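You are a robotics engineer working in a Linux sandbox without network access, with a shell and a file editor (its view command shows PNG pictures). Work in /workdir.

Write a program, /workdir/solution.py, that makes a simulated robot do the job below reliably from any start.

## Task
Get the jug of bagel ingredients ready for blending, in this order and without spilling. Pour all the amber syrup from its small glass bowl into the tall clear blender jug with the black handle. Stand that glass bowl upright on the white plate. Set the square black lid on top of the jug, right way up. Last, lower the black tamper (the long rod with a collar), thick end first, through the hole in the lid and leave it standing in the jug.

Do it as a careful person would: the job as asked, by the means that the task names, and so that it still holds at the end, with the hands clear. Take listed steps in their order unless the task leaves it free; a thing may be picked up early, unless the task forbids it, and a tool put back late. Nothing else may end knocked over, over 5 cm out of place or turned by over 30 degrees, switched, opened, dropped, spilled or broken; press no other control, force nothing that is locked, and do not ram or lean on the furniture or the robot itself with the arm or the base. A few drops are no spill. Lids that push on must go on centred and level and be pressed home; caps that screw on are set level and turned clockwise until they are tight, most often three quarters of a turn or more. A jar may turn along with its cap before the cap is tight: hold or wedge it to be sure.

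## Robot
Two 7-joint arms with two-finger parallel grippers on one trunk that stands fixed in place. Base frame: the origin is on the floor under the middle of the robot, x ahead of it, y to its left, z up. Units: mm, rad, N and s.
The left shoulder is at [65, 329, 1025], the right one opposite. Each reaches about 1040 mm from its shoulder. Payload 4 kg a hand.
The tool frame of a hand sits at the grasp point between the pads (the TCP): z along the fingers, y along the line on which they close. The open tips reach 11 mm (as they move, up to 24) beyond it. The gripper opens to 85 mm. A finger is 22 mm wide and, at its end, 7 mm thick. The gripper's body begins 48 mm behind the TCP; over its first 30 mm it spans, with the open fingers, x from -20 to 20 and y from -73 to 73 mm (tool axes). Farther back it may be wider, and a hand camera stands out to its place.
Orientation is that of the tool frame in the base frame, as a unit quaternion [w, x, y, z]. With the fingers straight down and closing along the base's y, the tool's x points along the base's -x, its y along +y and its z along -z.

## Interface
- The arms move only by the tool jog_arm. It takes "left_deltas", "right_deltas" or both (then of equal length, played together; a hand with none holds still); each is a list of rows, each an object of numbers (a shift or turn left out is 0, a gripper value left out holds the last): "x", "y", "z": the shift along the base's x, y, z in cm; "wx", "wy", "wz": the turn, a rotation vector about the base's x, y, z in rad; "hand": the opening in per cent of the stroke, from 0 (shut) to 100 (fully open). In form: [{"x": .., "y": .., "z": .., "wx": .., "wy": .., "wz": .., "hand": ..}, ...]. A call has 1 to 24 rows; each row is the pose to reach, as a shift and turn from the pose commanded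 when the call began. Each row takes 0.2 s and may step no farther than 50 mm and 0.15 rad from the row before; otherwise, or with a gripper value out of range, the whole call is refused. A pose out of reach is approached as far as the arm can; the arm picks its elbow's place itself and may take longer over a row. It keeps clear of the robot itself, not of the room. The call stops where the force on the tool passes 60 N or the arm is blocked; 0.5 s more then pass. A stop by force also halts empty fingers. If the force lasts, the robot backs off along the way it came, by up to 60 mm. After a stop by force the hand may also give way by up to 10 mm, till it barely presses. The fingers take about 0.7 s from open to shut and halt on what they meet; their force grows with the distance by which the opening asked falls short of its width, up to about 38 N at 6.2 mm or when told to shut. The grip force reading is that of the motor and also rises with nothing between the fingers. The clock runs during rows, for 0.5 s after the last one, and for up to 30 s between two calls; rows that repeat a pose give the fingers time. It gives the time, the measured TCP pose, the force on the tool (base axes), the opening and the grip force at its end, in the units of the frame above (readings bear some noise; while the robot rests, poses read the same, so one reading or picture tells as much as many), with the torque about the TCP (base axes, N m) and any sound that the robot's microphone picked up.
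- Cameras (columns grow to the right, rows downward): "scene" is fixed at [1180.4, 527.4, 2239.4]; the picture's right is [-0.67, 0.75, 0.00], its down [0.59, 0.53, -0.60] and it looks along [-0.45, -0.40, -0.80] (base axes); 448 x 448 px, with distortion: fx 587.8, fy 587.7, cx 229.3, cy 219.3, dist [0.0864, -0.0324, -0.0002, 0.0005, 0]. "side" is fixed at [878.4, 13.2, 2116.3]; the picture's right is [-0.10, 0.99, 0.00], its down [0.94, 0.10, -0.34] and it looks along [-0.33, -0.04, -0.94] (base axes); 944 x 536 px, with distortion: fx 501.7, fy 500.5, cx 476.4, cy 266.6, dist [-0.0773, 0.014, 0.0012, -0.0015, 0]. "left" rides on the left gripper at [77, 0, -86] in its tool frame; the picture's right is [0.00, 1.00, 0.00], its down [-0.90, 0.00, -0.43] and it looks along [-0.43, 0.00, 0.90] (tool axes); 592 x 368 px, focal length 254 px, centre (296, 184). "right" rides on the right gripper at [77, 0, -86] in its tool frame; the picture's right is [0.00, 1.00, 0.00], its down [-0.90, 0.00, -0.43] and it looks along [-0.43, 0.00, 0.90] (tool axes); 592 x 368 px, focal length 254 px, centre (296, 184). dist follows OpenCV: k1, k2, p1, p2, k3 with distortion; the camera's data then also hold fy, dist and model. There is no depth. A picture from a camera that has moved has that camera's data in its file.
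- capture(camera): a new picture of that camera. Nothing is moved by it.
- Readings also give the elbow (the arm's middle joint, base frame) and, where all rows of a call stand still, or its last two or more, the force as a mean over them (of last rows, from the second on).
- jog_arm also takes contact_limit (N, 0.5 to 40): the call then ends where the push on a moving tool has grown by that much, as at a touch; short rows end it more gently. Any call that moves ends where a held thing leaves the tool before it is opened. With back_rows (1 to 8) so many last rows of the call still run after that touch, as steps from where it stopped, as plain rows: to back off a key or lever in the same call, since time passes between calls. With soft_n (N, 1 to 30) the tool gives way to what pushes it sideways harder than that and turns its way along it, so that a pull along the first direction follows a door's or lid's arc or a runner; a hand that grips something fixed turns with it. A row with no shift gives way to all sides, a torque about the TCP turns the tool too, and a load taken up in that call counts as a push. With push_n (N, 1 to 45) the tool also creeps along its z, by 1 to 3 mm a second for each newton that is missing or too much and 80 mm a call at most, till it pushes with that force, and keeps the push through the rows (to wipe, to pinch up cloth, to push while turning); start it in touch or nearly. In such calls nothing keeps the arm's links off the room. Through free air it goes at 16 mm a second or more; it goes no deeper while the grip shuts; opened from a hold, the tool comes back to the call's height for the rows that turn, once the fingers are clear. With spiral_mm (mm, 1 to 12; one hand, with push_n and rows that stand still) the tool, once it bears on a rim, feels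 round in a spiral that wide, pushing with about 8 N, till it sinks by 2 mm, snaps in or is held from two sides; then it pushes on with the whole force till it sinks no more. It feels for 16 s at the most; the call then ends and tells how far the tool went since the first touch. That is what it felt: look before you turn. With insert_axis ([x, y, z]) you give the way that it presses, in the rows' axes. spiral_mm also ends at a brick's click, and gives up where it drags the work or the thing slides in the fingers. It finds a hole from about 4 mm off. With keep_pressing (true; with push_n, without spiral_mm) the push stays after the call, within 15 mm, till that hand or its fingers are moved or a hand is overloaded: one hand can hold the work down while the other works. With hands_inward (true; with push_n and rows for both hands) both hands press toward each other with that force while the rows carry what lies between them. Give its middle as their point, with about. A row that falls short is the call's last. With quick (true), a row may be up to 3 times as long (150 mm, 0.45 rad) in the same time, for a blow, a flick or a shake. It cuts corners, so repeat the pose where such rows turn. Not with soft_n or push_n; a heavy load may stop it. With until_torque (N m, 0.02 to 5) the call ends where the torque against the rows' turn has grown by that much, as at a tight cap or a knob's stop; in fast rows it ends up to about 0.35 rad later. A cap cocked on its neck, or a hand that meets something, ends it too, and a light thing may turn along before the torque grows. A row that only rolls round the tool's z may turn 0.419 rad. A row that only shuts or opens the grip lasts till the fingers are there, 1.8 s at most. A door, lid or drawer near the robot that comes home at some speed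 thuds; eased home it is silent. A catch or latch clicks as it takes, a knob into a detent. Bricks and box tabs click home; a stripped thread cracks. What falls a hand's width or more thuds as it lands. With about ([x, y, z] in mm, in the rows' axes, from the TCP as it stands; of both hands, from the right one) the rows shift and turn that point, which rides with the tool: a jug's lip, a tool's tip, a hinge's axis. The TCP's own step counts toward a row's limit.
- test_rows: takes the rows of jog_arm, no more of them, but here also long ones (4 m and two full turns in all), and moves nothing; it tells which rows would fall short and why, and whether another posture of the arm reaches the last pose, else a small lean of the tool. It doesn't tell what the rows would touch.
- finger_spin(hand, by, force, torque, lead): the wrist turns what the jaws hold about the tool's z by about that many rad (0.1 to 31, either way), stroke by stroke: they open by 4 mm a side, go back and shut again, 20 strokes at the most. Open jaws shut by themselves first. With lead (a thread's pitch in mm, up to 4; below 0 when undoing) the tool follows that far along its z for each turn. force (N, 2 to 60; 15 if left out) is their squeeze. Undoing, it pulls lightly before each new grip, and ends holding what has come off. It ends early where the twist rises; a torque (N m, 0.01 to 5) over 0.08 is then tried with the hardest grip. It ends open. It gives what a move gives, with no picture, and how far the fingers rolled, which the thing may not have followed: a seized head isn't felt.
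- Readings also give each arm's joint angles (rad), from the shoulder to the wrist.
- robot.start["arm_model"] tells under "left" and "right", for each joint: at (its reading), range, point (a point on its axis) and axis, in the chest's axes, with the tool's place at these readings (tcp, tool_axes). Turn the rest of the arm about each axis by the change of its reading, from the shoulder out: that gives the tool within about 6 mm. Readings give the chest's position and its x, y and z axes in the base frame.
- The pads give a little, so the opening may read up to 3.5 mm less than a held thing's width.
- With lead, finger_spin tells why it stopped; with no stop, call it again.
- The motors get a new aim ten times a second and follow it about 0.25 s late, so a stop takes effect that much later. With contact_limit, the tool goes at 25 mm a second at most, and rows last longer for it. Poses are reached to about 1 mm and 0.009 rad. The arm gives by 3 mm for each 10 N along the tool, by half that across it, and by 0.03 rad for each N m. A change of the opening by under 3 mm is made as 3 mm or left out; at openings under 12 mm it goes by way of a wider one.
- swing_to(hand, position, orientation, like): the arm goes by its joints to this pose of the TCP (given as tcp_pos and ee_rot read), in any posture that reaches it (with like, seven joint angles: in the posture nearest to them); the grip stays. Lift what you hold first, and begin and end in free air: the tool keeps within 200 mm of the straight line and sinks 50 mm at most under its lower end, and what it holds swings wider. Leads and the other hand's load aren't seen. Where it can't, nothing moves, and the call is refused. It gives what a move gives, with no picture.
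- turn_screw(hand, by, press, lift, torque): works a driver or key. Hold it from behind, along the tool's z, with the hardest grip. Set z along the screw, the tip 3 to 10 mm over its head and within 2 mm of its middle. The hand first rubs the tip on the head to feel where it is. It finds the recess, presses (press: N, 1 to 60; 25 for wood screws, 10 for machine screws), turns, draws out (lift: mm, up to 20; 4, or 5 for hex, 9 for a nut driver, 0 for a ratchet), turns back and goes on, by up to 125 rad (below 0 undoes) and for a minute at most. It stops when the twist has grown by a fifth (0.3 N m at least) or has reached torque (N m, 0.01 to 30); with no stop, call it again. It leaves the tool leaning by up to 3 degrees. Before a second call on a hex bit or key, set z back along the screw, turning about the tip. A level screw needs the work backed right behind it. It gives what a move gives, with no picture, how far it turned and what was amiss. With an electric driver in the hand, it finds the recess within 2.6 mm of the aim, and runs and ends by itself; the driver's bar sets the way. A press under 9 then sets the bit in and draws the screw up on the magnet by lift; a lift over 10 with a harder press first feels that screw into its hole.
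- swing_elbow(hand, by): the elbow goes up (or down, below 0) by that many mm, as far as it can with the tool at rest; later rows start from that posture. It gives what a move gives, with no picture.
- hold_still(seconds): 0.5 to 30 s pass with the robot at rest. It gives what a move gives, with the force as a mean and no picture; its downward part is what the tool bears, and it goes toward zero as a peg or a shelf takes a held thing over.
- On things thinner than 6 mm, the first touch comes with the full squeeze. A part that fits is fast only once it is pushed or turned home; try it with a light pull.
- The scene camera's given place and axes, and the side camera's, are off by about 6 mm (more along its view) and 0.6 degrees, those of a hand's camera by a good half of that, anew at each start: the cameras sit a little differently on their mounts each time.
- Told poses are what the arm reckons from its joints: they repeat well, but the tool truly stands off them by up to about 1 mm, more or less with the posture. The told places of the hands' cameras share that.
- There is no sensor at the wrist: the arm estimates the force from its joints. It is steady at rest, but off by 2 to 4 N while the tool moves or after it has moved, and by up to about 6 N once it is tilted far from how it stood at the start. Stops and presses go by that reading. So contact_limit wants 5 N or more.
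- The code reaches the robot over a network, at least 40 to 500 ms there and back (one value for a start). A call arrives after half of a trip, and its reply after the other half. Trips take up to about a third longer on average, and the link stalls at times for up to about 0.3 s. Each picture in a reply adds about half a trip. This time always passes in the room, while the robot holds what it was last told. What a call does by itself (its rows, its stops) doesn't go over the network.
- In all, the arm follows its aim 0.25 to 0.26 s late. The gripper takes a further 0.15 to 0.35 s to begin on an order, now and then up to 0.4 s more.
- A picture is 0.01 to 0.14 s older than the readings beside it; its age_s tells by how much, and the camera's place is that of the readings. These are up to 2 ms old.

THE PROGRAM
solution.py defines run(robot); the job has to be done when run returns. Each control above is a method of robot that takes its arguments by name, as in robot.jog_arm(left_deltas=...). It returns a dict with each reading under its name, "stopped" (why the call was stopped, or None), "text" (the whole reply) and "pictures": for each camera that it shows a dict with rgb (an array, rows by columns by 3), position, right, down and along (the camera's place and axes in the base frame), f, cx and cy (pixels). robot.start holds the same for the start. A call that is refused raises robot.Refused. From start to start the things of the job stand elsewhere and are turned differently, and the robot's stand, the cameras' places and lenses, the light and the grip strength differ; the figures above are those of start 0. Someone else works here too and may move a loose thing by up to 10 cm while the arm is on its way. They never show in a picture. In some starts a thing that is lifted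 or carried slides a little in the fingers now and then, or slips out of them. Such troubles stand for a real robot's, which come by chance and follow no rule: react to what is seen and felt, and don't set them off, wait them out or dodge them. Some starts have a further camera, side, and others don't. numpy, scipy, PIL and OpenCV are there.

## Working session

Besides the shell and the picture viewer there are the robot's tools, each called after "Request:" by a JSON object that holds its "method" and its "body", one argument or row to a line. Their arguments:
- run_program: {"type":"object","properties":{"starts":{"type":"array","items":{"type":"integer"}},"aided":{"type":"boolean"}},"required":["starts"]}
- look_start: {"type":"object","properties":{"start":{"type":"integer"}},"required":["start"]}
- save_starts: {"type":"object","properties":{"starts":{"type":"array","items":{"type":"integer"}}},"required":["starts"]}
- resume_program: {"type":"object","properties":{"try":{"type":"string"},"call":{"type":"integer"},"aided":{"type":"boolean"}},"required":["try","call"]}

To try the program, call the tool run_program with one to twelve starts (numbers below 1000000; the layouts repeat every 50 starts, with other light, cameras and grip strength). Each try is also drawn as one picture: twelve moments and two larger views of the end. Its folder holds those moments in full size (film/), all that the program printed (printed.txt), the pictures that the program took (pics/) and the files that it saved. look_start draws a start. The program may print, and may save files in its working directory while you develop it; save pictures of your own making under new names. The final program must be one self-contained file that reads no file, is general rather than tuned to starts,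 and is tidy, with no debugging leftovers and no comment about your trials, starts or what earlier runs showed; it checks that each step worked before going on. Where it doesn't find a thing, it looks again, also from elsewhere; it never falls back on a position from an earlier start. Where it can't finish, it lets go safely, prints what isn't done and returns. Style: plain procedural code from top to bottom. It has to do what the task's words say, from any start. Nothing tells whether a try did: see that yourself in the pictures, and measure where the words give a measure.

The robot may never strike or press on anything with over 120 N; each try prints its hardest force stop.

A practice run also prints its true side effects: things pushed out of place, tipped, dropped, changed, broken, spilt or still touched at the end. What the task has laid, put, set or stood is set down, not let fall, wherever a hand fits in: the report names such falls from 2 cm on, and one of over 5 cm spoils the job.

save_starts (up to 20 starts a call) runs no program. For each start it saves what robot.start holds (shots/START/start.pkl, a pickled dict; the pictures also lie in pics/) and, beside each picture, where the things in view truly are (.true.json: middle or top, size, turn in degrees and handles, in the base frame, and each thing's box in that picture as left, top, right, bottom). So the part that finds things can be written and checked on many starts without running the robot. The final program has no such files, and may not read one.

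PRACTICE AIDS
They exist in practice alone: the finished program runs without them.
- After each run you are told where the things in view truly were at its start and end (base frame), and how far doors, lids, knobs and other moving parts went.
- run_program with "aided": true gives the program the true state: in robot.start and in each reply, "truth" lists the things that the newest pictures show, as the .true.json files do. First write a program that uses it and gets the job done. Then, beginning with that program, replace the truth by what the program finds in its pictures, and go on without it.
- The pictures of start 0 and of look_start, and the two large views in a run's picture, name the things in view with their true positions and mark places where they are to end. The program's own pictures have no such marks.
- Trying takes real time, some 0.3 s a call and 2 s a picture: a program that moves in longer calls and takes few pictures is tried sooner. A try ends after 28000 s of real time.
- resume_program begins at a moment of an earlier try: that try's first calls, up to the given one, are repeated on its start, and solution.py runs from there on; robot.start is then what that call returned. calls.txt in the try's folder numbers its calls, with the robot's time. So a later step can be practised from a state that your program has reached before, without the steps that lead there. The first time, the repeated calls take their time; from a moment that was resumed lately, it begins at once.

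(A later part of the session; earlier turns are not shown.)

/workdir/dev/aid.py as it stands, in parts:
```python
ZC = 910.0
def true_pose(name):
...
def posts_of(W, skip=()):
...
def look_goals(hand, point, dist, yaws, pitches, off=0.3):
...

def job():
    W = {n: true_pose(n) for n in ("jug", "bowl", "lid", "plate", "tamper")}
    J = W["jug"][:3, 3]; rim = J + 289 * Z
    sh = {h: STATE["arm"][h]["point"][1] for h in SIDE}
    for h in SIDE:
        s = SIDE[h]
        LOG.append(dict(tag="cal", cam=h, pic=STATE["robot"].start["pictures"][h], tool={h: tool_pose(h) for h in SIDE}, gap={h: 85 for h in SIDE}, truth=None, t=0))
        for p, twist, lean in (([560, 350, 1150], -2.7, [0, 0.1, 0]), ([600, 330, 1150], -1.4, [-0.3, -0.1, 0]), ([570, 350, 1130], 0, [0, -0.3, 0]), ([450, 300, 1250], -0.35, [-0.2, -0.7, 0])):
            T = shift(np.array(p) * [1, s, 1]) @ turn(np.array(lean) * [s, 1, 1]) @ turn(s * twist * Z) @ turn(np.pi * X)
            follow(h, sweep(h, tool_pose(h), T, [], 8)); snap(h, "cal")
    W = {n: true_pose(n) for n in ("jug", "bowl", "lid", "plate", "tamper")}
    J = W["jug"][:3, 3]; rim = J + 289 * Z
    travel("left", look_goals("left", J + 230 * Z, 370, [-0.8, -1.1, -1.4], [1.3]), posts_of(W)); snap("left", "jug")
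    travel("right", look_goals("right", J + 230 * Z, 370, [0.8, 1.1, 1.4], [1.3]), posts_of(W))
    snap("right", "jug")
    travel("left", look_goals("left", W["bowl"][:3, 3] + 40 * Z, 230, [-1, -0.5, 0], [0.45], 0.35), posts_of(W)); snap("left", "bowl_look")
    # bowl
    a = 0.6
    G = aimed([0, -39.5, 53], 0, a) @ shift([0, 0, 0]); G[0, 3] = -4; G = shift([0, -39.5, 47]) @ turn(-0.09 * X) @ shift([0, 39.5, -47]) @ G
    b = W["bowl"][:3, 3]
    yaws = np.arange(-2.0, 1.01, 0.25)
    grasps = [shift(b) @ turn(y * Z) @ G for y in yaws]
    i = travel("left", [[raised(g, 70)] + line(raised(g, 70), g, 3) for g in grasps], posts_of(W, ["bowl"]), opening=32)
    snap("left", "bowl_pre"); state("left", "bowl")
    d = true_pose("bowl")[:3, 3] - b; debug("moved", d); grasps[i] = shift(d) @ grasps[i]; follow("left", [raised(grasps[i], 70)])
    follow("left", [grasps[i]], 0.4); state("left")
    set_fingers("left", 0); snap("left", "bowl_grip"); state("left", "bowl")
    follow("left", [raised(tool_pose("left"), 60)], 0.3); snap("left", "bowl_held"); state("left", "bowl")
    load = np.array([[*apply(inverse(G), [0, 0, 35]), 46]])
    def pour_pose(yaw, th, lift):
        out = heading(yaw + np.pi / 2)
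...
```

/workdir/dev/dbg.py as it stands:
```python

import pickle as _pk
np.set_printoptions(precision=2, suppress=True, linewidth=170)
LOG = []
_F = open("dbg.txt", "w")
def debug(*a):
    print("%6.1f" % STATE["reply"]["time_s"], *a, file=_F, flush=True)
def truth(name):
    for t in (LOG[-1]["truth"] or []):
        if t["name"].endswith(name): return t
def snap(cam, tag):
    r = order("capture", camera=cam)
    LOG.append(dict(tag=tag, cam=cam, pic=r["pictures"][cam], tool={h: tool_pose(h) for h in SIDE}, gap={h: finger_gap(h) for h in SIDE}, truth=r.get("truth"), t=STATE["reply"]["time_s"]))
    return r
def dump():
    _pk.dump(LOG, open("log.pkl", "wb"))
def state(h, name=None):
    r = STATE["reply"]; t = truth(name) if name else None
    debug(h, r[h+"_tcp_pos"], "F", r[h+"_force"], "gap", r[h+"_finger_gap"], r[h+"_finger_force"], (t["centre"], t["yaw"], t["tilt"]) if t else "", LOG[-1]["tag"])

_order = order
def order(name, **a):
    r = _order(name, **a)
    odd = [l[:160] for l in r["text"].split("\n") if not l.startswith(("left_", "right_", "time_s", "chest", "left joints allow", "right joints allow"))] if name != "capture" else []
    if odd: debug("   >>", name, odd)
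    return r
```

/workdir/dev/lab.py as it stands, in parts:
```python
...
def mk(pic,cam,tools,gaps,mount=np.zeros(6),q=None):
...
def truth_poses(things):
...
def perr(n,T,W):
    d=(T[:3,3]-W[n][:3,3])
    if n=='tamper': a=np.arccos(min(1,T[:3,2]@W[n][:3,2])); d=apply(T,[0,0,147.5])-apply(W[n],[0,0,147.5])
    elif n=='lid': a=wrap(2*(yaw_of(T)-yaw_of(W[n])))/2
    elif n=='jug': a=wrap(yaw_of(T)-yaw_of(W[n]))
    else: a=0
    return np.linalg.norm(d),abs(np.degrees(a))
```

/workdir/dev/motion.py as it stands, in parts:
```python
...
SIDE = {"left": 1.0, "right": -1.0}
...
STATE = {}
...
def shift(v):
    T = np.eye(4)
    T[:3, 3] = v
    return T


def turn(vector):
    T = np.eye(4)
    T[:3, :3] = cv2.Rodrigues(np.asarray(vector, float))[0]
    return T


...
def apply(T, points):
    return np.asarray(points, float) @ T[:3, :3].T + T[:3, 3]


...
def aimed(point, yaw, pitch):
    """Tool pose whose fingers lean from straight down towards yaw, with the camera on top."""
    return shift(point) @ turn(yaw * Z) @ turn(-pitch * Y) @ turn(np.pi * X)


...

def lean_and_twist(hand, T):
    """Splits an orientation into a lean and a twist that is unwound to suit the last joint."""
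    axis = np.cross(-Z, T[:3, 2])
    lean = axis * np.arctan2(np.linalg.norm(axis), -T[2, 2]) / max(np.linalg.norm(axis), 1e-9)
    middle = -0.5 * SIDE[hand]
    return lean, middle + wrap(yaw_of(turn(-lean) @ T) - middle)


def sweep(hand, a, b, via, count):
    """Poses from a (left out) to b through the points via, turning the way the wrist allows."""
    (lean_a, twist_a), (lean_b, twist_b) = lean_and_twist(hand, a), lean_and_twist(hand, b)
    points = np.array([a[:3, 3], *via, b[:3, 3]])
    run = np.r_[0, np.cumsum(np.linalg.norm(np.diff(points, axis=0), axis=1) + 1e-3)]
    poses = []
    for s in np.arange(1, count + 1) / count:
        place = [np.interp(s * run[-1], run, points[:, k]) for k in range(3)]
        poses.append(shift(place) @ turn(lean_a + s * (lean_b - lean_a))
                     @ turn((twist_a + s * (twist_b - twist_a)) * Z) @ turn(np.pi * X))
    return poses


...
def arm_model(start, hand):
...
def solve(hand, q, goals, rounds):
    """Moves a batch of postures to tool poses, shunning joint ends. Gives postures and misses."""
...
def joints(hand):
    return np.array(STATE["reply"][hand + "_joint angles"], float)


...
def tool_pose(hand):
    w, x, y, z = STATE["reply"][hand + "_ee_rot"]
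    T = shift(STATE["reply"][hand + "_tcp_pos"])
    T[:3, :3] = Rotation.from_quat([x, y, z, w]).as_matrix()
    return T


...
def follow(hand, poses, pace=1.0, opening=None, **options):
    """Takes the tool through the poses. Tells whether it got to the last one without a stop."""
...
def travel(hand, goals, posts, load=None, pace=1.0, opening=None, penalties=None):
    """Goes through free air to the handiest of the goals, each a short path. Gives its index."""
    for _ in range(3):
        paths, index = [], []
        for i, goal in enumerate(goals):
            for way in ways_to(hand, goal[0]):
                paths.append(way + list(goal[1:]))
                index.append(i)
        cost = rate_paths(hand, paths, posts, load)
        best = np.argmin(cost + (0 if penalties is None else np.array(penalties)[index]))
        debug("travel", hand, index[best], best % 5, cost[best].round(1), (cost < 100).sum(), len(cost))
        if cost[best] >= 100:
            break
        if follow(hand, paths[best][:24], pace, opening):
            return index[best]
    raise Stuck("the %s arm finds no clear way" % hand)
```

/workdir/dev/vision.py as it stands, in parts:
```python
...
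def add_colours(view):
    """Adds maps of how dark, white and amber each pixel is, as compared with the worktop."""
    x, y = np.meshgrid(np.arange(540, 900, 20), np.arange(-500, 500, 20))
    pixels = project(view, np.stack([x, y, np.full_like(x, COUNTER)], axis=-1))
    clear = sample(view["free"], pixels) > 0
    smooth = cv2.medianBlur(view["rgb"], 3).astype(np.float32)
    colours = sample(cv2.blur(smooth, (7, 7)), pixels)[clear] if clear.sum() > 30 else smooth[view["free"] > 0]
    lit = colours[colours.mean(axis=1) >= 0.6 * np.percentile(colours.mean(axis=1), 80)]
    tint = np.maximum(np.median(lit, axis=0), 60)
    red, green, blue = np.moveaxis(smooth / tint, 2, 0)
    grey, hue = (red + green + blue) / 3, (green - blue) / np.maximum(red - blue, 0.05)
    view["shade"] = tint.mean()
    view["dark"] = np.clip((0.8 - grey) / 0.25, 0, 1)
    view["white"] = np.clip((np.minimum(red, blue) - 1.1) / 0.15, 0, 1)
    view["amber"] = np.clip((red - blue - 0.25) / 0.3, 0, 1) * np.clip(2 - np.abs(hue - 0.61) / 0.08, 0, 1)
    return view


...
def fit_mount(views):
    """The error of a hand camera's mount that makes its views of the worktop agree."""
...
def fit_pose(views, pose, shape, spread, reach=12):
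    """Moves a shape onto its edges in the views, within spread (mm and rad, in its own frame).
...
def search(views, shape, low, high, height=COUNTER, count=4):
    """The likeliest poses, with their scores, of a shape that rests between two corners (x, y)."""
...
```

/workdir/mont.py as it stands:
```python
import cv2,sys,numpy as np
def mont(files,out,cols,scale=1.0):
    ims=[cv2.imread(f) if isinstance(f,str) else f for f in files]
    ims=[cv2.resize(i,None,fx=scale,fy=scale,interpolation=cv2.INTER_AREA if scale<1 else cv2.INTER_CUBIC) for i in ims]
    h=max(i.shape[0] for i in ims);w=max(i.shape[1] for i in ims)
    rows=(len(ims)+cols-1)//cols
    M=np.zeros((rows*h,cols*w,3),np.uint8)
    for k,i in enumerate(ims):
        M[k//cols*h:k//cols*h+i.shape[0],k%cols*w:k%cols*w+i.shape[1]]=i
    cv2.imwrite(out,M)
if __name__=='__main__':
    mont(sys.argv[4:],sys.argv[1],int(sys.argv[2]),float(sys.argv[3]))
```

```bash
cd /workdir && python - <<'EOF'
s=open('dev/motion.py').read()
s=s.replace('''def lean_and_twist(hand, T):
    """Splits an orientation into a lean and a twist that is unwound to suit the last joint."""''','''def lean_and_twist(T, middle):
    """Splits an orientation into a lean and a twist that lies within half a turn of middle."""''')
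s=s.replace('''    middle = -0.5 * SIDE[hand]
    return lean''','''    return lean''')
s=s.replace('''    (lean_a, twist_a), (lean_b, twist_b) = lean_and_twist(hand, a), lean_and_twist(hand, b)
''','''    lean_a, twist_a = lean_and_twist(a, -0.5 * SIDE[hand] * joints(hand)[6])
    lean_b, twist_b = lean_and_twist(b, -0.5 * SIDE[hand])
''')
s=s.replace('''        if follow(hand, paths[best][:24], pace, opening):
            return index[best]
''','''        q = joints(hand)[None]
        for T in paths[best][:24]: q, _ = solve(hand, q, T[None], 4)
        ok = follow(hand, paths[best][:24], pace, opening)
        debug("   q model", q[0], "real", joints(hand))
        if ok:
            return index[best]
''')
open('dev/motion.py','w').write(s)
s=open('dev/dbg.py').read()
s=s.replace('truth=r.get("truth"),','truth=r.get("truth"), q={h: joints(h) for h in SIDE},')
open('dev/dbg.py','w').write(s)
a=open('dev/aid.py').read()
head=a[:a.index('def job():')]
open('dev/x2.py','w').write(head+'''def job():
    W = {n: true_pose(n) for n in ("jug", "bowl", "lid", "plate", "tamper")}
    P0 = np.array([[1300, 0, 1000, ZC], [0, 0, 70, 2000]], float)
    r = STATE["robot"].test_rows(left_deltas=[{"x": 5}, {"x": 20, "wz": 0.5}, {"x": 90, "wz": 0.5}])
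    debug({k: v for k, v in r.items() if k not in ("truth", "pictures")})
    r = STATE["robot"].test_rows(left_deltas=[{"x": 2}])
    debug({k: v for k, v in r.items() if k not in ("truth", "pictures")})
    for h in SIDE:
        s = SIDE[h]
        LOG.append(dict(tag="cal", cam=h, pic=STATE["robot"].start["pictures"][h], tool={h: tool_pose(h) for h in SIDE}, gap={h: 85 for h in SIDE}, truth=None, t=0, q={h: joints(h) for h in SIDE}))
        travel(h, [[aimed([440, 345 * s, 1160], 0, 0.3) @ turn(r * Z)] for r in (-1.5, 1.5)], P0); snap(h, "cal")
        travel(h, [[aimed([430, 345 * s, 1130], 0, 0.65)]], P0); snap(h, "cal")
        travel(h, [[aimed([420, 310 * s, 1280], -0.5 * s, 0.75)]], P0)
    snap("left", "survey"); snap("right", "survey")
    W = {n: true_pose(n) for n in ("jug", "bowl", "lid", "plate", "tamper")}
    J = W["jug"][:3, 3]
    travel("left", look_goals("left", W["bowl"][:3, 3] + 40 * Z, 230, [-1, -0.5, 0], [0.45], 0.35), posts_of(W)); snap("left", "bowl_look")
    travel("left", look_goals("left", J + 130 * Z, 400, [-0.8, -1.1, -1.4], [1.1], 0.2), posts_of(W)); snap("left", "jug")
    travel("right", look_goals("right", W["lid"][:3, 3] + 50 * Z, 280, [-0.5, 0, 0.5, 1], [0.45], 0.25), posts_of(W)); snap("right", "lid_look")
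    travel("right", look_goals("right", apply(W["tamper"], [0, 0, 170]), 300, [-0.5, 0, 0.5], [0.7], 0.25), posts_of(W), opening=85); snap("right", "tamper_look")
    travel("right", look_goals("right", J + 130 * Z, 400, [0.8, 1.1, 1.4], [1.1], 0.2), posts_of(W)); snap("right", "jug")
    snap("scene", "scene")
''')
EOF
cat dev/motion.py dev/dbg.py dev/x2.py > solution.py
```

```text
(no output)
```

Request:
{"method": "run_program", "body": {
  "starts": [1,8,12,15,19,23,30,34],
  "aided": true
}}

```text
start 1: the program ran to its end; ended at 36 s after 27 calls; force stops 0; side effects: none; picture: runs/010_start1/film.png
truly, at the start (base frame, mm): glass syrup bowl middle [728.0, 382.0, 935.0], turned 35.0 degrees; blender jug middle [569.0, -37.0, 1055.0], turned -97.0 degrees; side plate middle [830.0, 170.0, 920.0], turned -90.0 degrees; blender lid middle [598.0, -366.0, 942.0], turned -53.0 degrees; blender tamper middle [805.0, -207.0, 944.0], turned -142.0 degrees
truly, at the end (base frame, mm): glass syrup bowl middle [728.0, 382.0, 935.0], turned 35.0 degrees; blender jug middle [569.0, -37.0, 1055.0], turned -97.0 degrees; side plate middle [830.0, 170.0, 920.0], turned -90.0 degrees; blender lid middle [598.0, -366.0, 942.0], turned -53.0 degrees; blender tamper middle [805.0, -207.0, 944.0], turned -142.0 degrees
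truly, parts that move: baking unit top drawer slides from 0 (shut) to 380 (open) mm: 0 at the start, 0 to 0 on the way, 0 at the end; kitchen scale tare button slides from 0 (shut) to 2 (open) mm: -0 at the start, -0 to -0 on the way, -0 at the end; bowl cupboard drawer slides from 0 (shut) to 380 (open) mm: 0 at the start, 0 to 0 on the way, 0 at the end

start 8: the program ran to its end; ended at 35 s after 27 calls; force stops 0; side effects: none; picture: runs/010_start8/film.png
truly, at the start (base frame, mm): glass syrup bowl middle [567.0, 205.0, 935.0], turned 18.0 degrees; blender jug middle [544.0, -23.0, 1055.0], turned 18.0 degrees; side plate middle [780.0, 220.0, 920.0], turned -90.0 degrees; blender lid middle [535.0, -303.0, 942.0], turned -112.0 degrees; blender tamper middle [755.0, -157.0, 944.0], turned -142.0 degrees
truly, at the end (base frame, mm): glass syrup bowl middle [567.0, 205.0, 935.0], turned 18.0 degrees; blender jug middle [544.0, -23.0, 1055.0], turned 18.0 degrees; side plate middle [780.0, 220.0, 920.0], turned -90.0 degrees; blender lid middle [535.0, -303.0, 942.0], turned -112.0 degrees; blender tamper middle [755.0, -157.0, 944.0], turned -142.0 degrees
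truly, parts that move: kitchen scale tare button slides from 0 (shut) to 2 (open) mm: -0 at the start, -0 to -0 on the way, -0 at the end

start 12: the program ran to its end; ended at 38 s after 27 calls; force stops 0; side effects: none; picture: runs/010_start12/film.png
truly, at the start (base frame, mm): glass syrup bowl middle [496.0, 303.0, 935.0], turned -84.0 degrees; blender jug middle [518.0, -88.0, 1055.0], turned -9.0 degrees; side plate middle [730.0, 170.0, 920.0], turned -90.0 degrees; blender lid middle [454.0, -359.0, 942.0], turned 114.0 degrees; blender tamper middle [705.0, -207.0, 944.0], turned -142.0 degrees
truly, at the end (base frame, mm): glass syrup bowl middle [496.0, 303.0, 935.0], turned -84.0 degrees; blender jug middle [518.0, -88.0, 1055.0], turned -9.0 degrees; side plate middle [730.0, 170.0, 920.0], turned -90.0 degrees; blender lid middle [454.0, -359.0, 942.0], turned 114.0 degrees; blender tamper middle [705.0, -207.0, 944.0], turned -142.0 degrees
truly, parts that move: kitchen scale tare button slides from 0 (shut) to 2 (open) mm: -0 at the start, -0 to -0 on the way, -0 at the end

start 15: the program ran to its end; ended at 36 s after 27 calls; force stops 0; side effects: none; picture: runs/010_start15/film.png
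truly, at the start (base frame, mm): glass syrup bowl middle [579.0, 283.0, 935.0], turned -30.0 degrees; blender jug middle [519.0, -1.0, 1055.0], turned -65.0 degrees; side plate middle [780.0, 170.0, 920.0], turned -90.0 degrees; blender lid middle [582.0, -353.0, 942.0], turned -142.0 degrees; blender tamper middle [755.0, -207.0, 944.0], turned -142.0 degrees
truly, at the end (base frame, mm): glass syrup bowl middle [579.0, 283.0, 935.0], turned -30.0 degrees; blender jug middle [519.0, -1.0, 1055.0], turned -65.0 degrees; side plate middle [780.0, 170.0, 920.0], turned -90.0 degrees; blender lid middle [582.0, -353.0, 942.0], turned -142.0 degrees; blender tamper middle [755.0, -207.0, 944.0], turned -142.0 degrees
truly, parts that move: kitchen scale tare button slides from 0 (shut) to 2 (open) mm: -0 at the start, -0 to -0 on the way, -0 at the end

start 19: the program ran to its end; ended at 32 s after 27 calls; force stops 0; side effects: none; picture: runs/010_start19/film.png
truly, at the start (base frame, mm): glass syrup bowl middle [669.0, 197.0, 935.0], turned 102.0 degrees; blender jug middle [625.0, -73.0, 1055.0], turned -98.0 degrees; side plate middle [830.0, 170.0, 920.0], turned -90.0 degrees; blender lid middle [572.0, -318.0, 942.0], turned -40.0 degrees; blender tamper middle [805.0, -207.0, 944.0], turned -142.0 degrees
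truly, at the end (base frame, mm): glass syrup bowl middle [669.0, 197.0, 935.0], turned 102.0 degrees; blender jug middle [625.0, -73.0, 1055.0], turned -98.0 degrees; side plate middle [830.0, 170.0, 920.0], turned -90.0 degrees; blender lid middle [572.0, -318.0, 942.0], turned -40.0 degrees; blender tamper middle [805.0, -207.0, 944.0], turned -142.0 degrees; kitchen scale tare button middle [774.0, -625.0, 929.0], slid to -0.0 (shut 0.0, open 2.0); kitchen scale middle [860.0, -570.0, 919.0], turned -90.0 degrees; egg middle [970.0, -392.0, 936.0], turned 167.0 degrees
truly, parts that move: baking unit top drawer slides from 0 (shut) to 380 (open) mm: 0 at the start, 0 to 0 on the way, 0 at the end; kitchen scale tare button slides from 0 (shut) to 2 (open) mm: -0 at the start, -0 to -0 on the way, -0 at the end; bowl cupboard drawer slides from 0 (shut) to 380 (open) mm: 0 at the start, 0 to 0 on the way, 0 at the end

start 23: the program ran to its end; ended at 32 s after 27 calls; force stops 0; side effects: none; picture: runs/010_start23/film.png
truly, at the start (base frame, mm): glass syrup bowl middle [565.0, 109.0, 935.0], turned -52.0 degrees; blender jug middle [561.0, -77.0, 1055.0], turned -11.0 degrees; side plate middle [830.0, 170.0, 920.0], turned -90.0 degrees; blender lid middle [584.0, -295.0, 942.0], turned -60.0 degrees; blender tamper middle [805.0, -207.0, 944.0], turned -142.0 degrees
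truly, at the end (base frame, mm): glass syrup bowl middle [565.0, 109.0, 935.0], turned -52.0 degrees; blender jug middle [561.0, -77.0, 1055.0], turned -11.0 degrees; side plate middle [830.0, 170.0, 920.0], turned -90.0 degrees; blender lid middle [584.0, -295.0, 942.0], turned -60.0 degrees; blender tamper middle [805.0, -207.0, 944.0], turned -142.0 degrees
truly, parts that move: baking unit top drawer slides from 0 (shut) to 380 (open) mm: 0 at the start, 0 to 0 on the way, 0 at the end; bowl cupboard drawer slides from 0 (shut) to 380 (open) mm: 0 at the start, 0 to 0 on the way, 0 at the end; kitchen scale tare button slides from 0 (shut) to 2 (open) mm: -0 at the start, -0 to -0 on the way, -0 at the end

start 30: the program ran to its end; ended at 37 s after 27 calls; force stops 0; side effects: none; picture: runs/010_start30/film.png
truly, at the start (base frame, mm): glass syrup bowl middle [549.0, 104.0, 935.0], turned -148.0 degrees; blender jug middle [561.0, -126.0, 1055.0], turned 70.0 degrees; side plate middle [780.0, 120.0, 920.0], turned -90.0 degrees; blender lid middle [560.0, -345.0, 942.0], turned -4.0 degrees; blender tamper middle [755.0, -257.0, 944.0], turned -142.0 degrees
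truly, at the end (base frame, mm): glass syrup bowl middle [549.0, 104.0, 935.0], turned -148.0 degrees; blender jug middle [561.0, -126.0, 1055.0], turned 70.0 degrees; side plate middle [780.0, 120.0, 920.0], turned -90.0 degrees; blender lid middle [560.0, -345.0, 942.0], turned -4.0 degrees; blender tamper middle [755.0, -257.0, 944.0], turned -142.0 degrees
truly, parts that move: kitchen scale tare button slides from 0 (shut) to 2 (open) mm: -0 at the start, -0 to -0 on the way, -0 at the end

start 34: the program ran to its end; ended at 43 s after 27 calls; force stops 0; side effects: none; picture: runs/010_start34/film.png
truly, at the start (base frame, mm): glass syrup bowl middle [541.0, 355.0, 935.0], turned -75.0 degrees; blender jug middle [560.0, -141.0, 1055.0], turned 38.0 degrees; side plate middle [780.0, 120.0, 920.0], turned -90.0 degrees; blender lid middle [608.0, -405.0, 942.0], turned -94.0 degrees; blender tamper middle [755.0, -257.0, 944.0], turned -142.0 degrees
truly, at the end (base frame, mm): glass syrup bowl middle [541.0, 355.0, 935.0], turned -75.0 degrees; blender jug middle [560.0, -141.0, 1055.0], turned 38.0 degrees; side plate middle [780.0, 120.0, 920.0], turned -90.0 degrees; blender lid middle [608.0, -405.0, 942.0], turned -94.0 degrees; blender tamper middle [755.0, -257.0, 944.0], turned -142.0 degrees
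truly, parts that move: baking unit top drawer slides from 0 (shut) to 380 (open) mm: 0 at the start, 0 to 0 on the way, 0 at the end; kitchen scale tare button slides from 0 (shut) to 2 (open) mm: -0 at the start, -0 to -0 on the way, -0 at the end
```

```bash
cd /workdir; cut -c1-700 runs/010_start1/dbg.txt; grep -h "q model" runs/010_start{23,34}/dbg.txt; grep -h ">>\|short" runs/010_start*/dbg.txt | cut -c1-250; python - <<'EOF'
import pickle,cv2
from mont import mont
ims=[]
for s in (1,12,23,34):
    L=pickle.load(open(f'runs/010_start{s}/log.pkl','rb'))
    ims+=[e['pic']['rgb'][...,::-1] for e in L if e['tag'] in('survey','jug')]
mont(ims,'v/a.png',4,0.75)
EOF
```

```text
   0.0 {'stopped': None, 'text': 'left hand would fall short: row 3 (row 3: joint 6, 7 at its end (1 is at the shoulder); short by 688.0 mm and 0.0 rad; no clear posture reaches the last pose from here)', 'left hand would fall short': 'row 3 (row 3: joint 6, 7 at its end (1 is at the shoulder); short by 688.0 mm and 0.0 rad; no clear posture reaches the last pose from here)'}
   0.0 {'stopped': None, 'text': 'every row is in reach', 'every row is in reach': ''}
   0.0 travel left 0 0 1.7 10 10
   4.3    q model [-1.34 -0.1  -1.12  1.57 -0.15  1.32 -1.28] real [-1.32 -0.1  -1.11  1.57 -0.15  1.32 -1.29]
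   4.3 travel left 0 0 2.2 5 5
   8.2    q model [-0.75 -0.34 -0.41  2.03 -0.44  0.84  0.51] real [-0.74 -0.35 -0.41  2.03 -0.44  0.84  0.5 ]
   8.2 travel left 0 0 1.0 5 5
  10.4    q model [-0.49 -0.27 -0.03  1.6  -0.62  1.37  0.95] real [-0.54 -0.27 -0.06  1.59 -0.63  1.38  0.96]
  10.4 travel right 1 0 1.6 10 10
  14.2    q model [-1.35 -0.1  -1.13  1.57 -0.16  1.32 -1.28] real [-1.36 -0.1  -1.15  1.57 -0.15  1.32 -1.29]
  14.2 travel right 0 0 2.2 5 5
  18.0    q model [-0.76 -0.34 -0.42  2.02 -0.45  0.84  0.52] real [-0.76 -0.34 -0.42  2.02 -0.45  0.84  0.52]
  18.0 travel right 0 0 0.9 5 5
  20.2    q model [-0.51 -0.27 -0.05  1.6  -0.62  1.37  0.95] real [-0.55 -0.27 -0.07  1.59 -0.64  1.38  0.97]
  20.2 travel left 1 0 1.1 13 15
  23.8    q model [-0.35  0.53 -0.13  1.18 -0.26  1.11  0.83] real [-0.36  0.53 -0.16  1.19 -0.24  1.1   0.82]
  23.8 travel left 2 0 1.4 15 15
  27.0    q model [-0.82  0.49 -0.75  1.47 -0.8   1.34  1.74] real [-0.77  0.47 -0.66  1.47 -0.85  1.38  1.77]
  27.0 travel right 2 0 0.6 20 20
  29.4    q model [-0.49  0.15 -0.11  1.55 -0.36  1.17  0.98] real [-0.49  0.15 -0.12  1.55 -0.36  1.17  0.97]
  29.4 travel right 2 0 0.6 10 15
  31.8    q model [-0.28  0.38 -0.22  1.45 -0.43  0.77  0.83] real [-0.3   0.39 -0.26  1.44 -0.4   0.77  0.81]
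  31.8 travel right 2 0 1.6 15 15
  34.9    q model [-0.96  0.6  -0.73  1.29 -0.7   1.56  1.76] real [-0.91  0.57 -0.61  1.31 -0.77  1.59  1.81]
   3.9    q model [ 1.17 -0.19  1.02  1.62  0.21  1.32  1.34] real [ 1.16 -0.18  1.01  1.62  0.2   1.32  1.34]
   7.5    q model [ 0.56 -0.36  0.41  2.05  0.31  0.8  -0.28] real [ 0.57 -0.37  0.41  2.05  0.32  0.8  -0.29]
   9.4    q model [ 0.93 -0.49  0.64  1.61  0.11  1.19  0.26] real [ 0.97 -0.5   0.65  1.61  0.14  1.2   0.24]
  13.1    q model [-1.79  0.13 -1.87  1.57  0.15  1.31  1.42] real [-1.82  0.12 -1.88  1.57  0.14  1.31  1.43]
  16.7    q model [-2.24  0.4  -2.48  2.02  0.49  0.83 -0.42] real [-2.47  0.36 -2.58  2.02  0.32  0.79 -0.23]
  18.6    q model [-1.88  0.57 -2.4   1.58  0.36  1.22  0.07] real [-2.1   0.48 -2.4   1.58  0.16  1.18  0.26]
  21.4    q model [ 1.06  0.18  0.83  1.75 -0.31  0.85  0.39] real [ 1.03  0.17  0.79  1.75 -0.29  0.84  0.38]
  24.2    q model [ 1.46 -0.51  1.29  2.   -0.63  0.74  1.42] real [ 1.48 -0.55  1.28  2.   -0.57  0.73  1.37]
  26.4    q model [-1.94 -0.02 -1.98  1.7   0.01  0.98 -0.05] real [-2.15 -0.   -2.19  1.71  0.02  0.99 -0.05]
  29.1    q model [-2.66 -0.56 -2.04  1.43 -1.17  1.19  1.3 ] real [-2.8  -0.47 -2.33  1.44 -1.01  1.05  1.23]
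  31.8    q model [-2.37  0.55 -2.22  2.17 -0.67  0.77  1.39] real [-2.66  0.41 -2.29  2.17 -0.88  0.97  1.62]
   5.2    q model [-1.33 -0.1  -1.12  1.57 -0.16  1.32 -1.28] real [-1.32 -0.1  -1.12  1.57 -0.14  1.32 -1.29]
   9.6    q model [-0.75 -0.34 -0.41  2.03 -0.44  0.84  0.51] real [-0.75 -0.34 -0.41  2.03 -0.45  0.84  0.51]
  12.4    q model [-0.5  -0.27 -0.04  1.6  -0.62  1.37  0.95] real [-0.55 -0.27 -0.07  1.59 -0.63  1.38  0.96]
  16.6    q model [-1.35 -0.1  -1.13  1.57 -0.16  1.32 -1.28] real [-1.34 -0.1  -1.12  1.57 -0.16  1.32 -1.28]
  21.0    q model [-0.75 -0.34 -0.41  2.03 -0.44  0.84  0.51] real [-0.76 -0.34 -0.42  2.03 -0.45  0.84  0.51]
  23.8    q model [-0.51 -0.27 -0.04  1.6  -0.62  1.37  0.95] real [-0.58 -0.27 -0.09  1.59 -0.64  1.39  0.97]
  28.2    q model [-0.49  0.09 -0.15  1.8  -0.39  0.98  1.02] real [-0.49  0.09 -0.14  1.79 -0.39  0.99  1.03]
  32.0    q model [-0.57  0.34 -0.47  1.6  -0.99  1.33  1.83] real [-0.55  0.33 -0.44  1.61 -1.    1.34  1.84]
  35.3    q model [-0.54  0.21 -0.08  1.48 -0.37  1.22  1.05] real [-0.55  0.21 -0.08  1.48 -0.38  1.21  1.06]
  38.2    q model [-0.43  0.29 -0.21  1.58 -0.55  0.81  1.03] real [-0.41  0.29 -0.19  1.58 -0.56  0.81  1.03]
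  41.4    q model [-1.09  0.21 -0.32  1.74 -0.96  1.63  2.03] real [-1.    0.2  -0.21  1.75 -0.98  1.65  2.05]
   0.0 {'stopped': None, 'text': 'left hand would fall short: row 3 (row 3: joint 6, 7 at its end (1 is at the shoulder); short by 688.0 mm and 0.0 rad; no clear posture reaches the last pose from here)', 'left hand would fall short': 'row 3 (row 3: 
   0.0 {'stopped': None, 'text': 'left hand would fall short: row 3 (row 3: joint 6, 7 at its end (1 is at the shoulder); short by 688.0 mm and 0.0 rad; no clear posture reaches the last pose from here)', 'left hand would fall short': 'row 3 (row 3: 
   0.0 {'stopped': None, 'text': 'left hand would fall short: row 3 (row 3: joint 6, 7 at its end (1 is at the shoulder); short by 689.0 mm and 0.0 rad; no clear posture reaches the last pose from here)', 'left hand would fall short': 'row 3 (row 3: 
   0.0 {'stopped': None, 'text': 'left hand would fall short: row 3 (row 3: joint 6, 7 at its end (1 is at the shoulder); short by 689.0 mm and 0.0 rad; no clear posture reaches the last pose from here)', 'left hand would fall short': 'row 3 (row 3: 
   0.0 {'stopped': None, 'text': 'left hand would fall short: row 3 (row 3: joint 1, 6 at its end (1 is at the shoulder); short by 610.0 mm and 0.0 rad; no clear posture reaches the last pose from here)', 'left hand would fall short': 'row 3 (row 3: 
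   0.0 {'stopped': None, 'text': 'left hand would fall short: row 3 (row 3: joint 1, 6 at its end (1 is at the shoulder); short by 610.0 mm and 0.0 rad; no clear posture reaches the last pose from here)', 'left hand would fall short': 'row 3 (row 3: 
   0.0 {'stopped': None, 'text': 'left hand would fall short: row 3 (row 3: joint 6, 7 at its end (1 is at the shoulder); short by 688.0 mm and 0.0 rad; no clear posture reaches the last pose from here)', 'left hand would fall short': 'row 3 (row 3: 
   0.0 {'stopped': None, 'text': 'left hand would fall short: row 3 (row 3: joint 6, 7 at its end (1 is at the shoulder); short by 688.0 mm and 0.0 rad; no clear posture reaches the last pose from here)', 'left hand would fall short': 'row 3 (row 3: 
```

View /workdir/v/a.png

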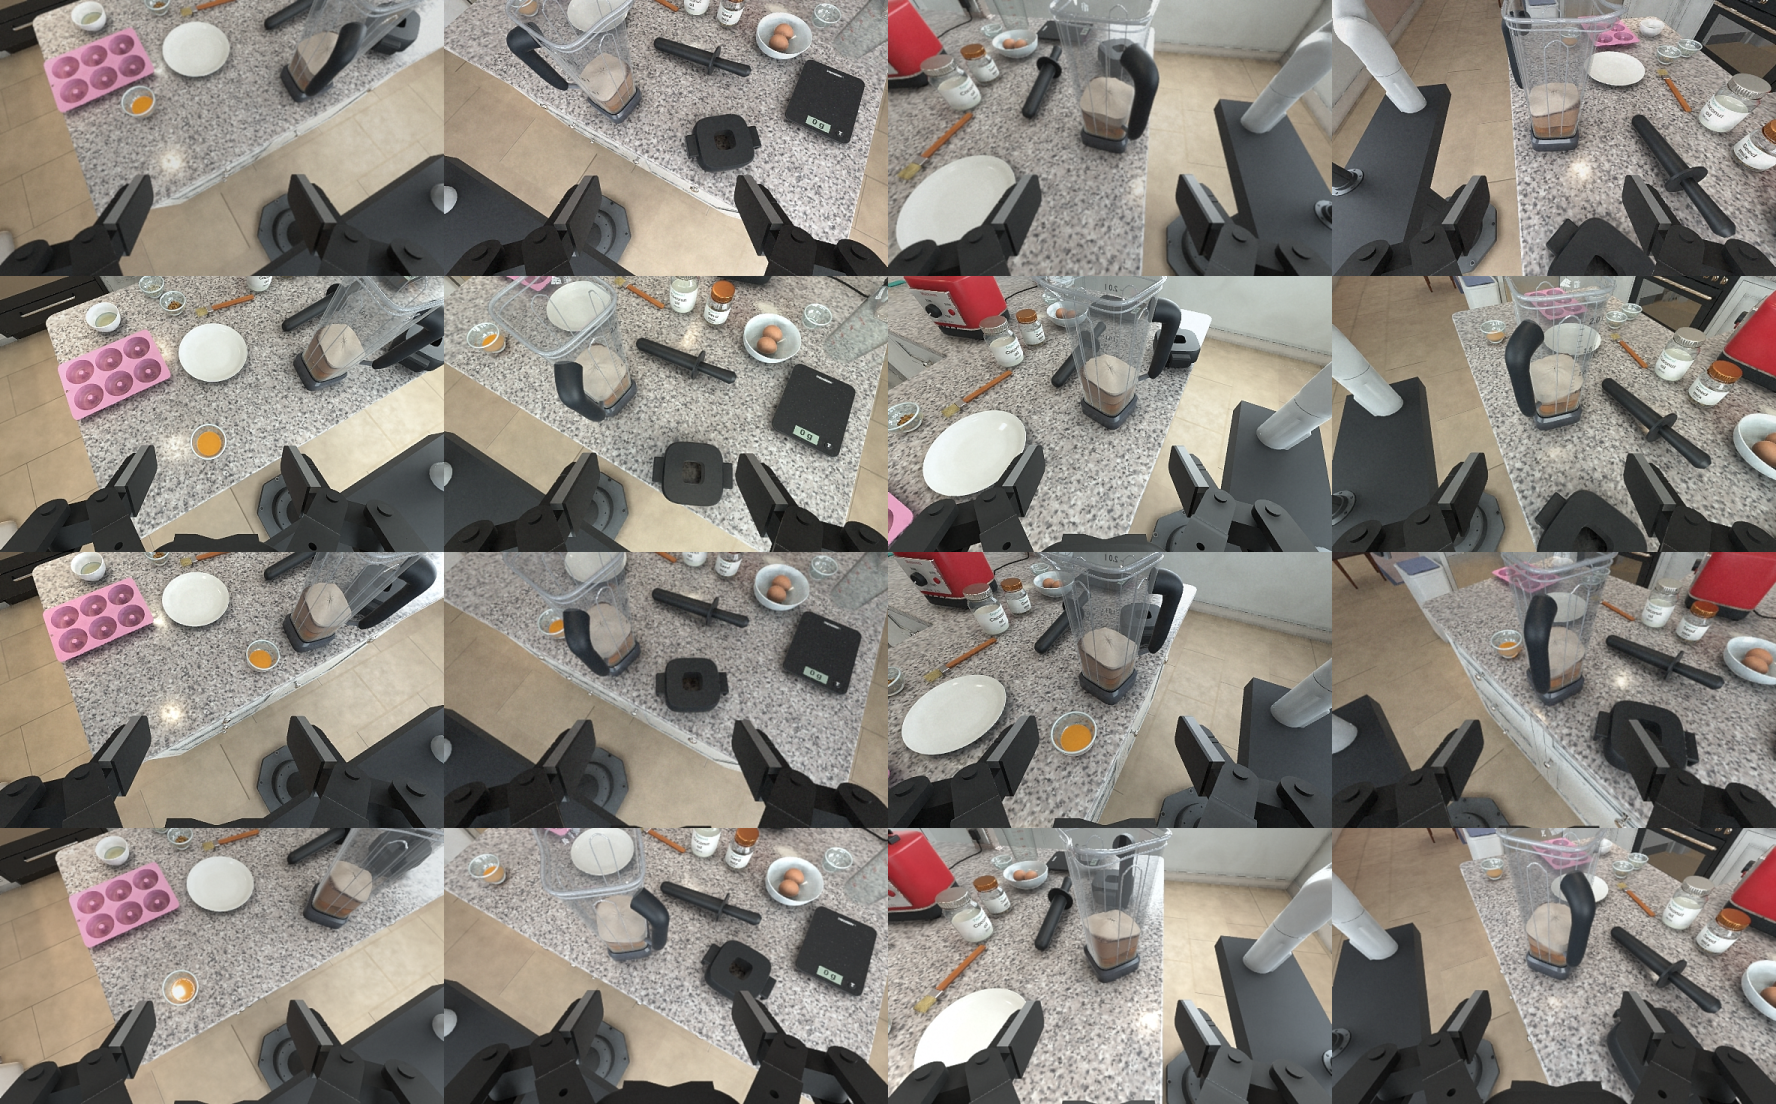

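```bash
cd /workdir && cat >> dev/lab.py <<'EOF'
def loadrun(d,recal=False):
    L=pickle.load(open(d+'/log.pkl','rb'))
    i=int(d.split('start')[1])%50
    if os.path.exists(f'/workdir/shots/{i}'): STATE['arm']={h:arm_model(pickle.load(open(f'/workdir/shots/{i}/start.pkl','rb')),h) for h in SIDE}
    f=lambda e,m: dict(mk(e['pic'],e['cam'],e['tool'],e['gap'],m,e.get('q')),cam=e['cam'],tag=e['tag'],truth=e['truth'],tool=e['tool'],gap=e['gap'])
    c='/workdir/v/M_'+os.path.basename(d)+'.pkl'
    if recal or not os.path.exists(c):
        M={h:fit_mount([f(e,np.zeros(6)) for e in L if e['cam']==h and e['tag'] in('cal','survey')][:4]) for h in SIDE}
        pickle.dump(M,open(c,'wb'))
    M=pickle.load(open(c,'rb'))
    return [f(e,M[e['cam']][0] if e['cam'] in M else np.zeros(6)) for e in L],M
EOF
python - <<'EOF'
s=open('/workdir/dev/vision.py').read()
s=s.replace('view["dark"] = np.clip((0.8 - grey) / 0.25, 0, 1)','view["dark"] = np.clip((0.72 - grey) / 0.2, 0, 1)')
open('/workdir/dev/vision.py','w').write(s)
EOF
cat > dev/t5.py <<'EOF'
exec(open('/workdir/dev/lab.py').read())
import time
SP={'jug':[15,15,1,.003,.003,.2],'lid':[15,15,1,.005,.005,.2],'tamper':[1,15,15,.2,.01,1e-6],'plate':[15,15,1,1e-6,1e-6,1e-6],'bowl':[15,15,1,1e-6,1e-6,1e-6]}
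for d in sorted(glob.glob('runs/010_*'))[int(sys.argv[1])::2]:
    t=time.time(); V,M=loadrun(d); print(d,{h:(M[h][0][:3].round(1),np.degrees(M[h][0][3:]).round(2),M[h][1]) for h in M},'%.0fs'%(time.time()-t))
    W=truth_poses(V[-1]['truth']); S=[v for v in V if v['tag']=='survey']
    for n in SHAPES:
        t=time.time(); B=search(S,SHAPES[n],(380,-675),(980,675)); o='  %6s t%.1f'%(n,time.time()-t)
        for s,T in B[:3]:
            T2,sh=fit_pose(S,T,SHAPES[n],SP[n],14)
            o+=' | %.2f e%3.0f %3.0f -> %.2f e%5.1f %4.1f'%(s,*perr(n,T,W),sh,*perr(n,T2,W))
        C=[v for v in V if v['tag'].startswith(n)]
        if C:
            T2,sh=fit_pose(C,shift([5,-5,0])@W[n],SHAPES[n],SP[n],14); o+=' || close %.2f %s %.1f'%(sh,(T2-W[n])[:3,3].round(1),perr(n,T2,W)[1])
        print(o,flush=True)
EOF
export OMP_NUM_THREADS=1 OPENBLAS_NUM_THREADS=1; (python dev/t5.py 0 > /tmp/o1 2>&1 & python dev/t5.py 1 > /tmp/o2 2>&1; wait); cat /tmp/o1 /tmp/o2
```

```text
runs/010_start1 {'left': (array([ 0.8, -2.2,  1.7]), array([-0.1 ,  0.27,  0.12]), np.int64(889)), 'right': (array([-0.2, -2.7, -0.2]), array([-0.15, -0.2 ,  0.16]), np.int64(543))} 4s
     jug t8.9 | 0.70 e  2   2 -> 0.75 e  2.0  0.5 | 0.43 e113  62 -> 0.44 e100.6 54.4 | 0.42 e 69  38 -> 0.43 e 78.3 42.6 || close 0.71 [ 1.2 -1.1  0. ] 0.2
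     lid t2.5 | 0.45 e  4   8 -> 0.64 e  1.6  0.2 | 0.44 e318   8 -> 0.23 e320.7  7.5 | 0.43 e320  37 -> 0.36 e312.7 36.9 || close 0.99 [0.1 0.3 1.6] 0.3
  tamper t7.2 | 0.61 e  8   0 -> 0.80 e  3.6  1.2 | 0.49 e  9 163 -> 0.45 e  7.7 160.5 | 0.31 e247 163 -> 0.17 e252.3 164.3 || close 0.92 [-2.4  1.9  2.4] 1.3
   plate t0.2 | 0.61 e  4   0 -> 0.94 e  2.8  0.0 | 0.37 e331   0 -> 0.34 e327.8  0.0 | 0.34 e801   0 -> 0.14 e807.4  0.0
    bowl t0.0 | 0.46 e  9   0 -> 0.96 e  1.2  0.0 || close 0.93 [ 0.6 -1.   0.3] 0.0
runs/010_start15 {'left': (array([ 1.8,  2.9, -6.6]), array([-0.01,  0.25, -0.36]), np.int64(926)), 'right': (array([0.3, 1.3, 5.6]), array([-0.01, -0.14,  0.13]), np.int64(744))} 4s
     jug t8.4 | 0.72 e  2   0 -> 0.83 e  0.3  0.2 | 0.52 e 73  40 -> 0.83 e  0.4  0.4 | 0.48 e 71  40 -> 0.76 e  7.2  4.1 || close 0.76 [-0.1 -0.5 -0.5] 0.5
     lid t2.5 | 0.54 e  5   7 -> 0.72 e  0.9  0.0 | 0.47 e297  83 -> 0.26 e301.6 84.4 | 0.42 e297  37 -> 0.28 e297.6 38.8 || close 0.97 [-1.5  0.   1.1] 0.1
  tamper t6.8 | 0.61 e  4   0 -> 0.79 e  2.0  1.0 | 0.43 e 90 163 -> 0.36 e 86.8 162.3 | 0.42 e  8 163 -> 0.33 e 10.1 161.6 || close 0.92 [-3.1  1.6  1.4] 1.2
   plate t0.1 | 0.66 e  2   0 -> 0.93 e  1.4  0.0 | 0.40 e330   0 -> 0.38 e328.1  0.0 | 0.35 e587   0 -> 0.45 e580.1  0.0
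    bowl t0.0 | 0.43 e  6   0 -> 0.87 e  1.0  0.0 | 0.00 e174   0 -> 0.10 e178.8  0.0 || close 1.00 [-0.3  0.8 -0.1] 0.0
runs/010_start23 {'left': (array([1.8, 5.4, 4.2]), array([-0.13,  0.27, -0.14]), np.int64(800)), 'right': (array([1.5, 2.6, 2.5]), array([ 0.02,  0.01, -0.28]), np.int64(472))} 4s
     jug t8.6 | 0.71 e  5   4 -> 0.80 e  2.5  0.4 | 0.47 e 92  54 -> 0.52 e 70.2 39.5 | 0.41 e190 124 -> 0.37 e195.7 125.5 || close 0.80 [-0.8 -0.4 -1.2] 0.0
     lid t2.6 | 0.57 e  5   0 -> 0.64 e  2.2  0.3 | 0.44 e369  30 -> 0.30 e363.1 33.0 | 0.43 e  8  30 -> 0.34 e  4.7 25.0 || close 0.97 [-0.3  1.3  1. ] 0.4
  tamper t7.2 | 0.58 e  1   0 -> 0.77 e  3.6  1.4 | 0.44 e 30 163 -> 0.42 e 11.9 160.0 | 0.39 e293 166 -> 0.18 e291.5 165.8 || close 0.93 [-2.1  1.4  1.7] 1.3
   plate t0.1 | 0.64 e  4   0 -> 0.97 e  3.9  0.0 | 0.36 e213   0 -> 0.30 e208.1  0.0 | 0.30 e366   0 -> 0.27 e367.0  0.0
    bowl t0.0 | 0.59 e  1   0 -> 0.85 e  2.7  0.0 || close 1.00 [-1.4  0.3 -0.5] 0.0
runs/010_start34 {'left': (array([ 1.3, -0.4, -1.2]), array([ 0.3 , -0.01,  0.32]), np.int64(1034)), 'right': (array([-0.6,  5.1, -2.5]), array([-0.01, -0.1 , -0.42]), np.int64(783))} 4s
     jug t8.3 | 0.57 e  1   3 -> 0.63 e  1.9  0.0 | 0.41 e302 133 -> 0.30 e298.5 130.5 | 0.40 e265  47 -> 0.26 e263.7 42.7 || close 0.68 [-0.6 -1.1  0. ] 0.4
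     lid t2.5 | 0.53 e  4   4 -> 0.68 e  2.4  0.4 | 0.45 e274  49 -> 0.23 e275.9 49.4 | 0.44 e274  11 -> 0.35 e269.0  2.8 || close 0.98 [-1.  -0.2 -1.3] 0.4
  tamper t6.7 | 0.56 e  7   0 -> 0.73 e  2.2  1.0 | 0.44 e  4 163 -> 0.41 e  9.1 161.4 | 0.34 e 83  10 -> 0.26 e 98.7 11.3 || close 0.89 [-2.3  1.6 -2.1] 1.3
   plate t0.2 | 0.71 e  7   0 -> 0.96 e  4.0  0.0 | 0.39 e320   0 -> 0.38 e324.4  0.0 | 0.35 e241   0 -> 0.31 e241.4  0.0
    bowl t0.0 | 0.48 e  1   0 -> 0.97 e  2.0  0.0 || close 0.97 [-0.  -2.   0.1] 0.0
runs/010_start12 {'left': (array([ 2.4, -0.4, -9.3]), array([ 0.1 ,  0.18, -0.28]), np.int64(1019)), 'right': (array([-2.1, -2.8,  3.2]), array([ 0.03,  0.39, -0.35]), np.int64(711))} 4s
     jug t8.2 | 0.62 e  5   4 -> 0.68 e  1.4  0.1 | 0.48 e284  74 -> 0.37 e285.6 81.7 | 0.44 e495 104 -> 0.48 e497.2 102.3 || close 0.72 [ 1.   1.  -0.4] 0.4
     lid t2.3 | 0.59 e  4   6 -> 0.80 e  2.1  0.1 | 0.46 e 11  24 -> 0.70 e  2.0  2.8 | 0.44 e314  24 -> 0.40 e315.2 23.9 || close 0.96 [-0.1  0.8  0.3] 0.1
  tamper t6.6 | 0.61 e  8   0 -> 0.71 e  2.3  0.9 | 0.45 e 82 163 -> 0.22 e 85.7 163.6 | 0.44 e  7 163 -> 0.31 e  5.7 162.9 || close 0.91 [-1.5  2.6  0.7] 1.1
   plate t0.2 | 0.66 e  2   0 -> 0.88 e  2.3  0.0 | 0.36 e331   0 -> 0.31 e327.8  0.0 | 0.34 e348   0 -> 0.27 e349.0  0.0
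    bowl t0.0 | 0.64 e  1   0 -> 0.99 e  1.2  0.0 || close 1.00 [ 0.1 -0.3 -0.2] 0.0
runs/010_start19 {'left': (array([-2.7,  0.6, -2.6]), array([0.11, 0.14, 0.08]), np.int64(848)), 'right': (array([-3.1, -0.1, -2.7]), array([ 0.02, -0.23,  0.03]), np.int64(435))} 4s
     jug t8.4 | 0.70 e  9   3 -> 0.84 e  1.7  0.8 | 0.49 e  2  87 -> 0.58 e  1.0 89.3 | 0.47 e 99  53 -> 0.47 e 88.2 47.1 || close 0.62 [ 0.5  0.  -0.3] 0.0
     lid t2.6 | 0.61 e  7   5 -> 0.90 e  1.2  0.1 | 0.45 e363  50 -> 0.37 e357.4 50.0 | 0.44 e368   5 -> 0.25 e365.8  9.5 || close 0.96 [-0.6  0.5  0.2] 0.2
  tamper t6.9 | 0.58 e  8   0 -> 0.70 e  2.4  0.7 | 0.43 e 45 163 -> 0.31 e 32.1 160.8 | 0.41 e  8 163 -> 0.34 e  4.5 160.8 || close 0.91 [-2.4  2.1 -0.3] 1.2
   plate t0.2 | 0.54 e  4   0 -> 0.81 e  1.4  0.0 | 0.36 e331   0 -> 0.37 e328.4  0.0 | 0.33 e776   0 -> 0.20 e772.9  0.0
    bowl t0.0 | 0.43 e  7   0 -> 0.69 e  1.1  0.0 || close 1.00 [ 0.5  1.3 -0.4] 0.0
runs/010_start30 {'left': (array([1.8, 0.5, 2.5]), array([-0.06, -0.25, -0.32]), np.int64(947)), 'right': (array([ 1.7,  0.5, -4.8]), array([0.05, 0.28, 0.06]), np.int64(681))} 4s
     jug t8.1 | 0.58 e  6   5 -> 0.74 e  1.1  0.1 | 0.42 e227 125 -> 0.28 e238.2 130.5 | 0.41 e322 175 -> 0.19 e314.2 173.4 || close 0.70 [-0.6 -0.  -1.2] 0.0
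     lid t2.4 | 0.50 e  5   4 -> 0.64 e  0.5  0.1 | 0.44 e355  79 -> 0.34 e351.4 79.1 | 0.43 e350  41 -> 0.25 e353.3 40.7 || close 0.99 [-0.9 -0.4  0. ] 0.1
  tamper t6.6 | 0.55 e  7   0 -> 0.71 e  1.7  0.8 | 0.46 e 36 163 -> 0.40 e 33.7 162.4 | 0.40 e 90  10 -> 0.25 e 97.3 10.1 || close 0.90 [-2.1  1.  -0.1] 1.2
   plate t0.2 | 0.62 e 10   0 -> 0.91 e  2.0  0.0 | 0.38 e248   0 -> 0.33 e243.3  0.0 | 0.37 e328   0 -> 0.39 e326.7  0.0
    bowl t0.0 | 0.52 e  3   0 -> 0.96 e  0.7  0.0 || close 1.00 [-0.8 -0.5 -0.3] 0.0
runs/010_start8 {'left': (array([ 1.2,  2.9, -0.3]), array([-0.47,  0.41,  0.57]), np.int64(999)), 'right': (array([ 0.1, -1.3, -4.9]), array([-0.52,  0.12,  0.3 ]), np.int64(675))} 4s
     jug t9.1 | 0.53 e 10   3 -> 0.58 e  0.8  0.1 | 0.43 e410 123 -> 0.15 e416.5 130.0 | 0.39 e246 157 -> 0.40 e242.5 154.0 || close 0.71 [ 0.2  0.1 -0.2] 0.5
     lid t2.8 | 0.56 e  1   8 -> 0.82 e  0.4  0.3 | 0.47 e343  67 -> 0.25 e342.1 65.4 | 0.43 e343  23 -> 0.28 e342.4 15.9 || close 0.97 [ 0.  -0.3 -0.8] 0.4
  tamper t7.2 | 0.61 e  5   0 -> 0.75 e  1.1  1.0 | 0.41 e  6 163 -> 0.31 e  1.0 161.9 | 0.40 e 80 163 -> 0.29 e 81.4 162.6 || close 0.89 [-1.3  1.9 -0.7] 1.2
   plate t0.2 | 0.65 e  6   0 -> 0.93 e  1.8  0.0 | 0.43 e211   0 -> 0.32 e205.5  0.0 | 0.38 e325   0 -> 0.30 e325.7  0.0
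    bowl t0.0 | 0.44 e  4   0 -> 0.88 e  0.7  0.0 || close 1.00 [-0.4 -0.6 -0.6] 0.0
```

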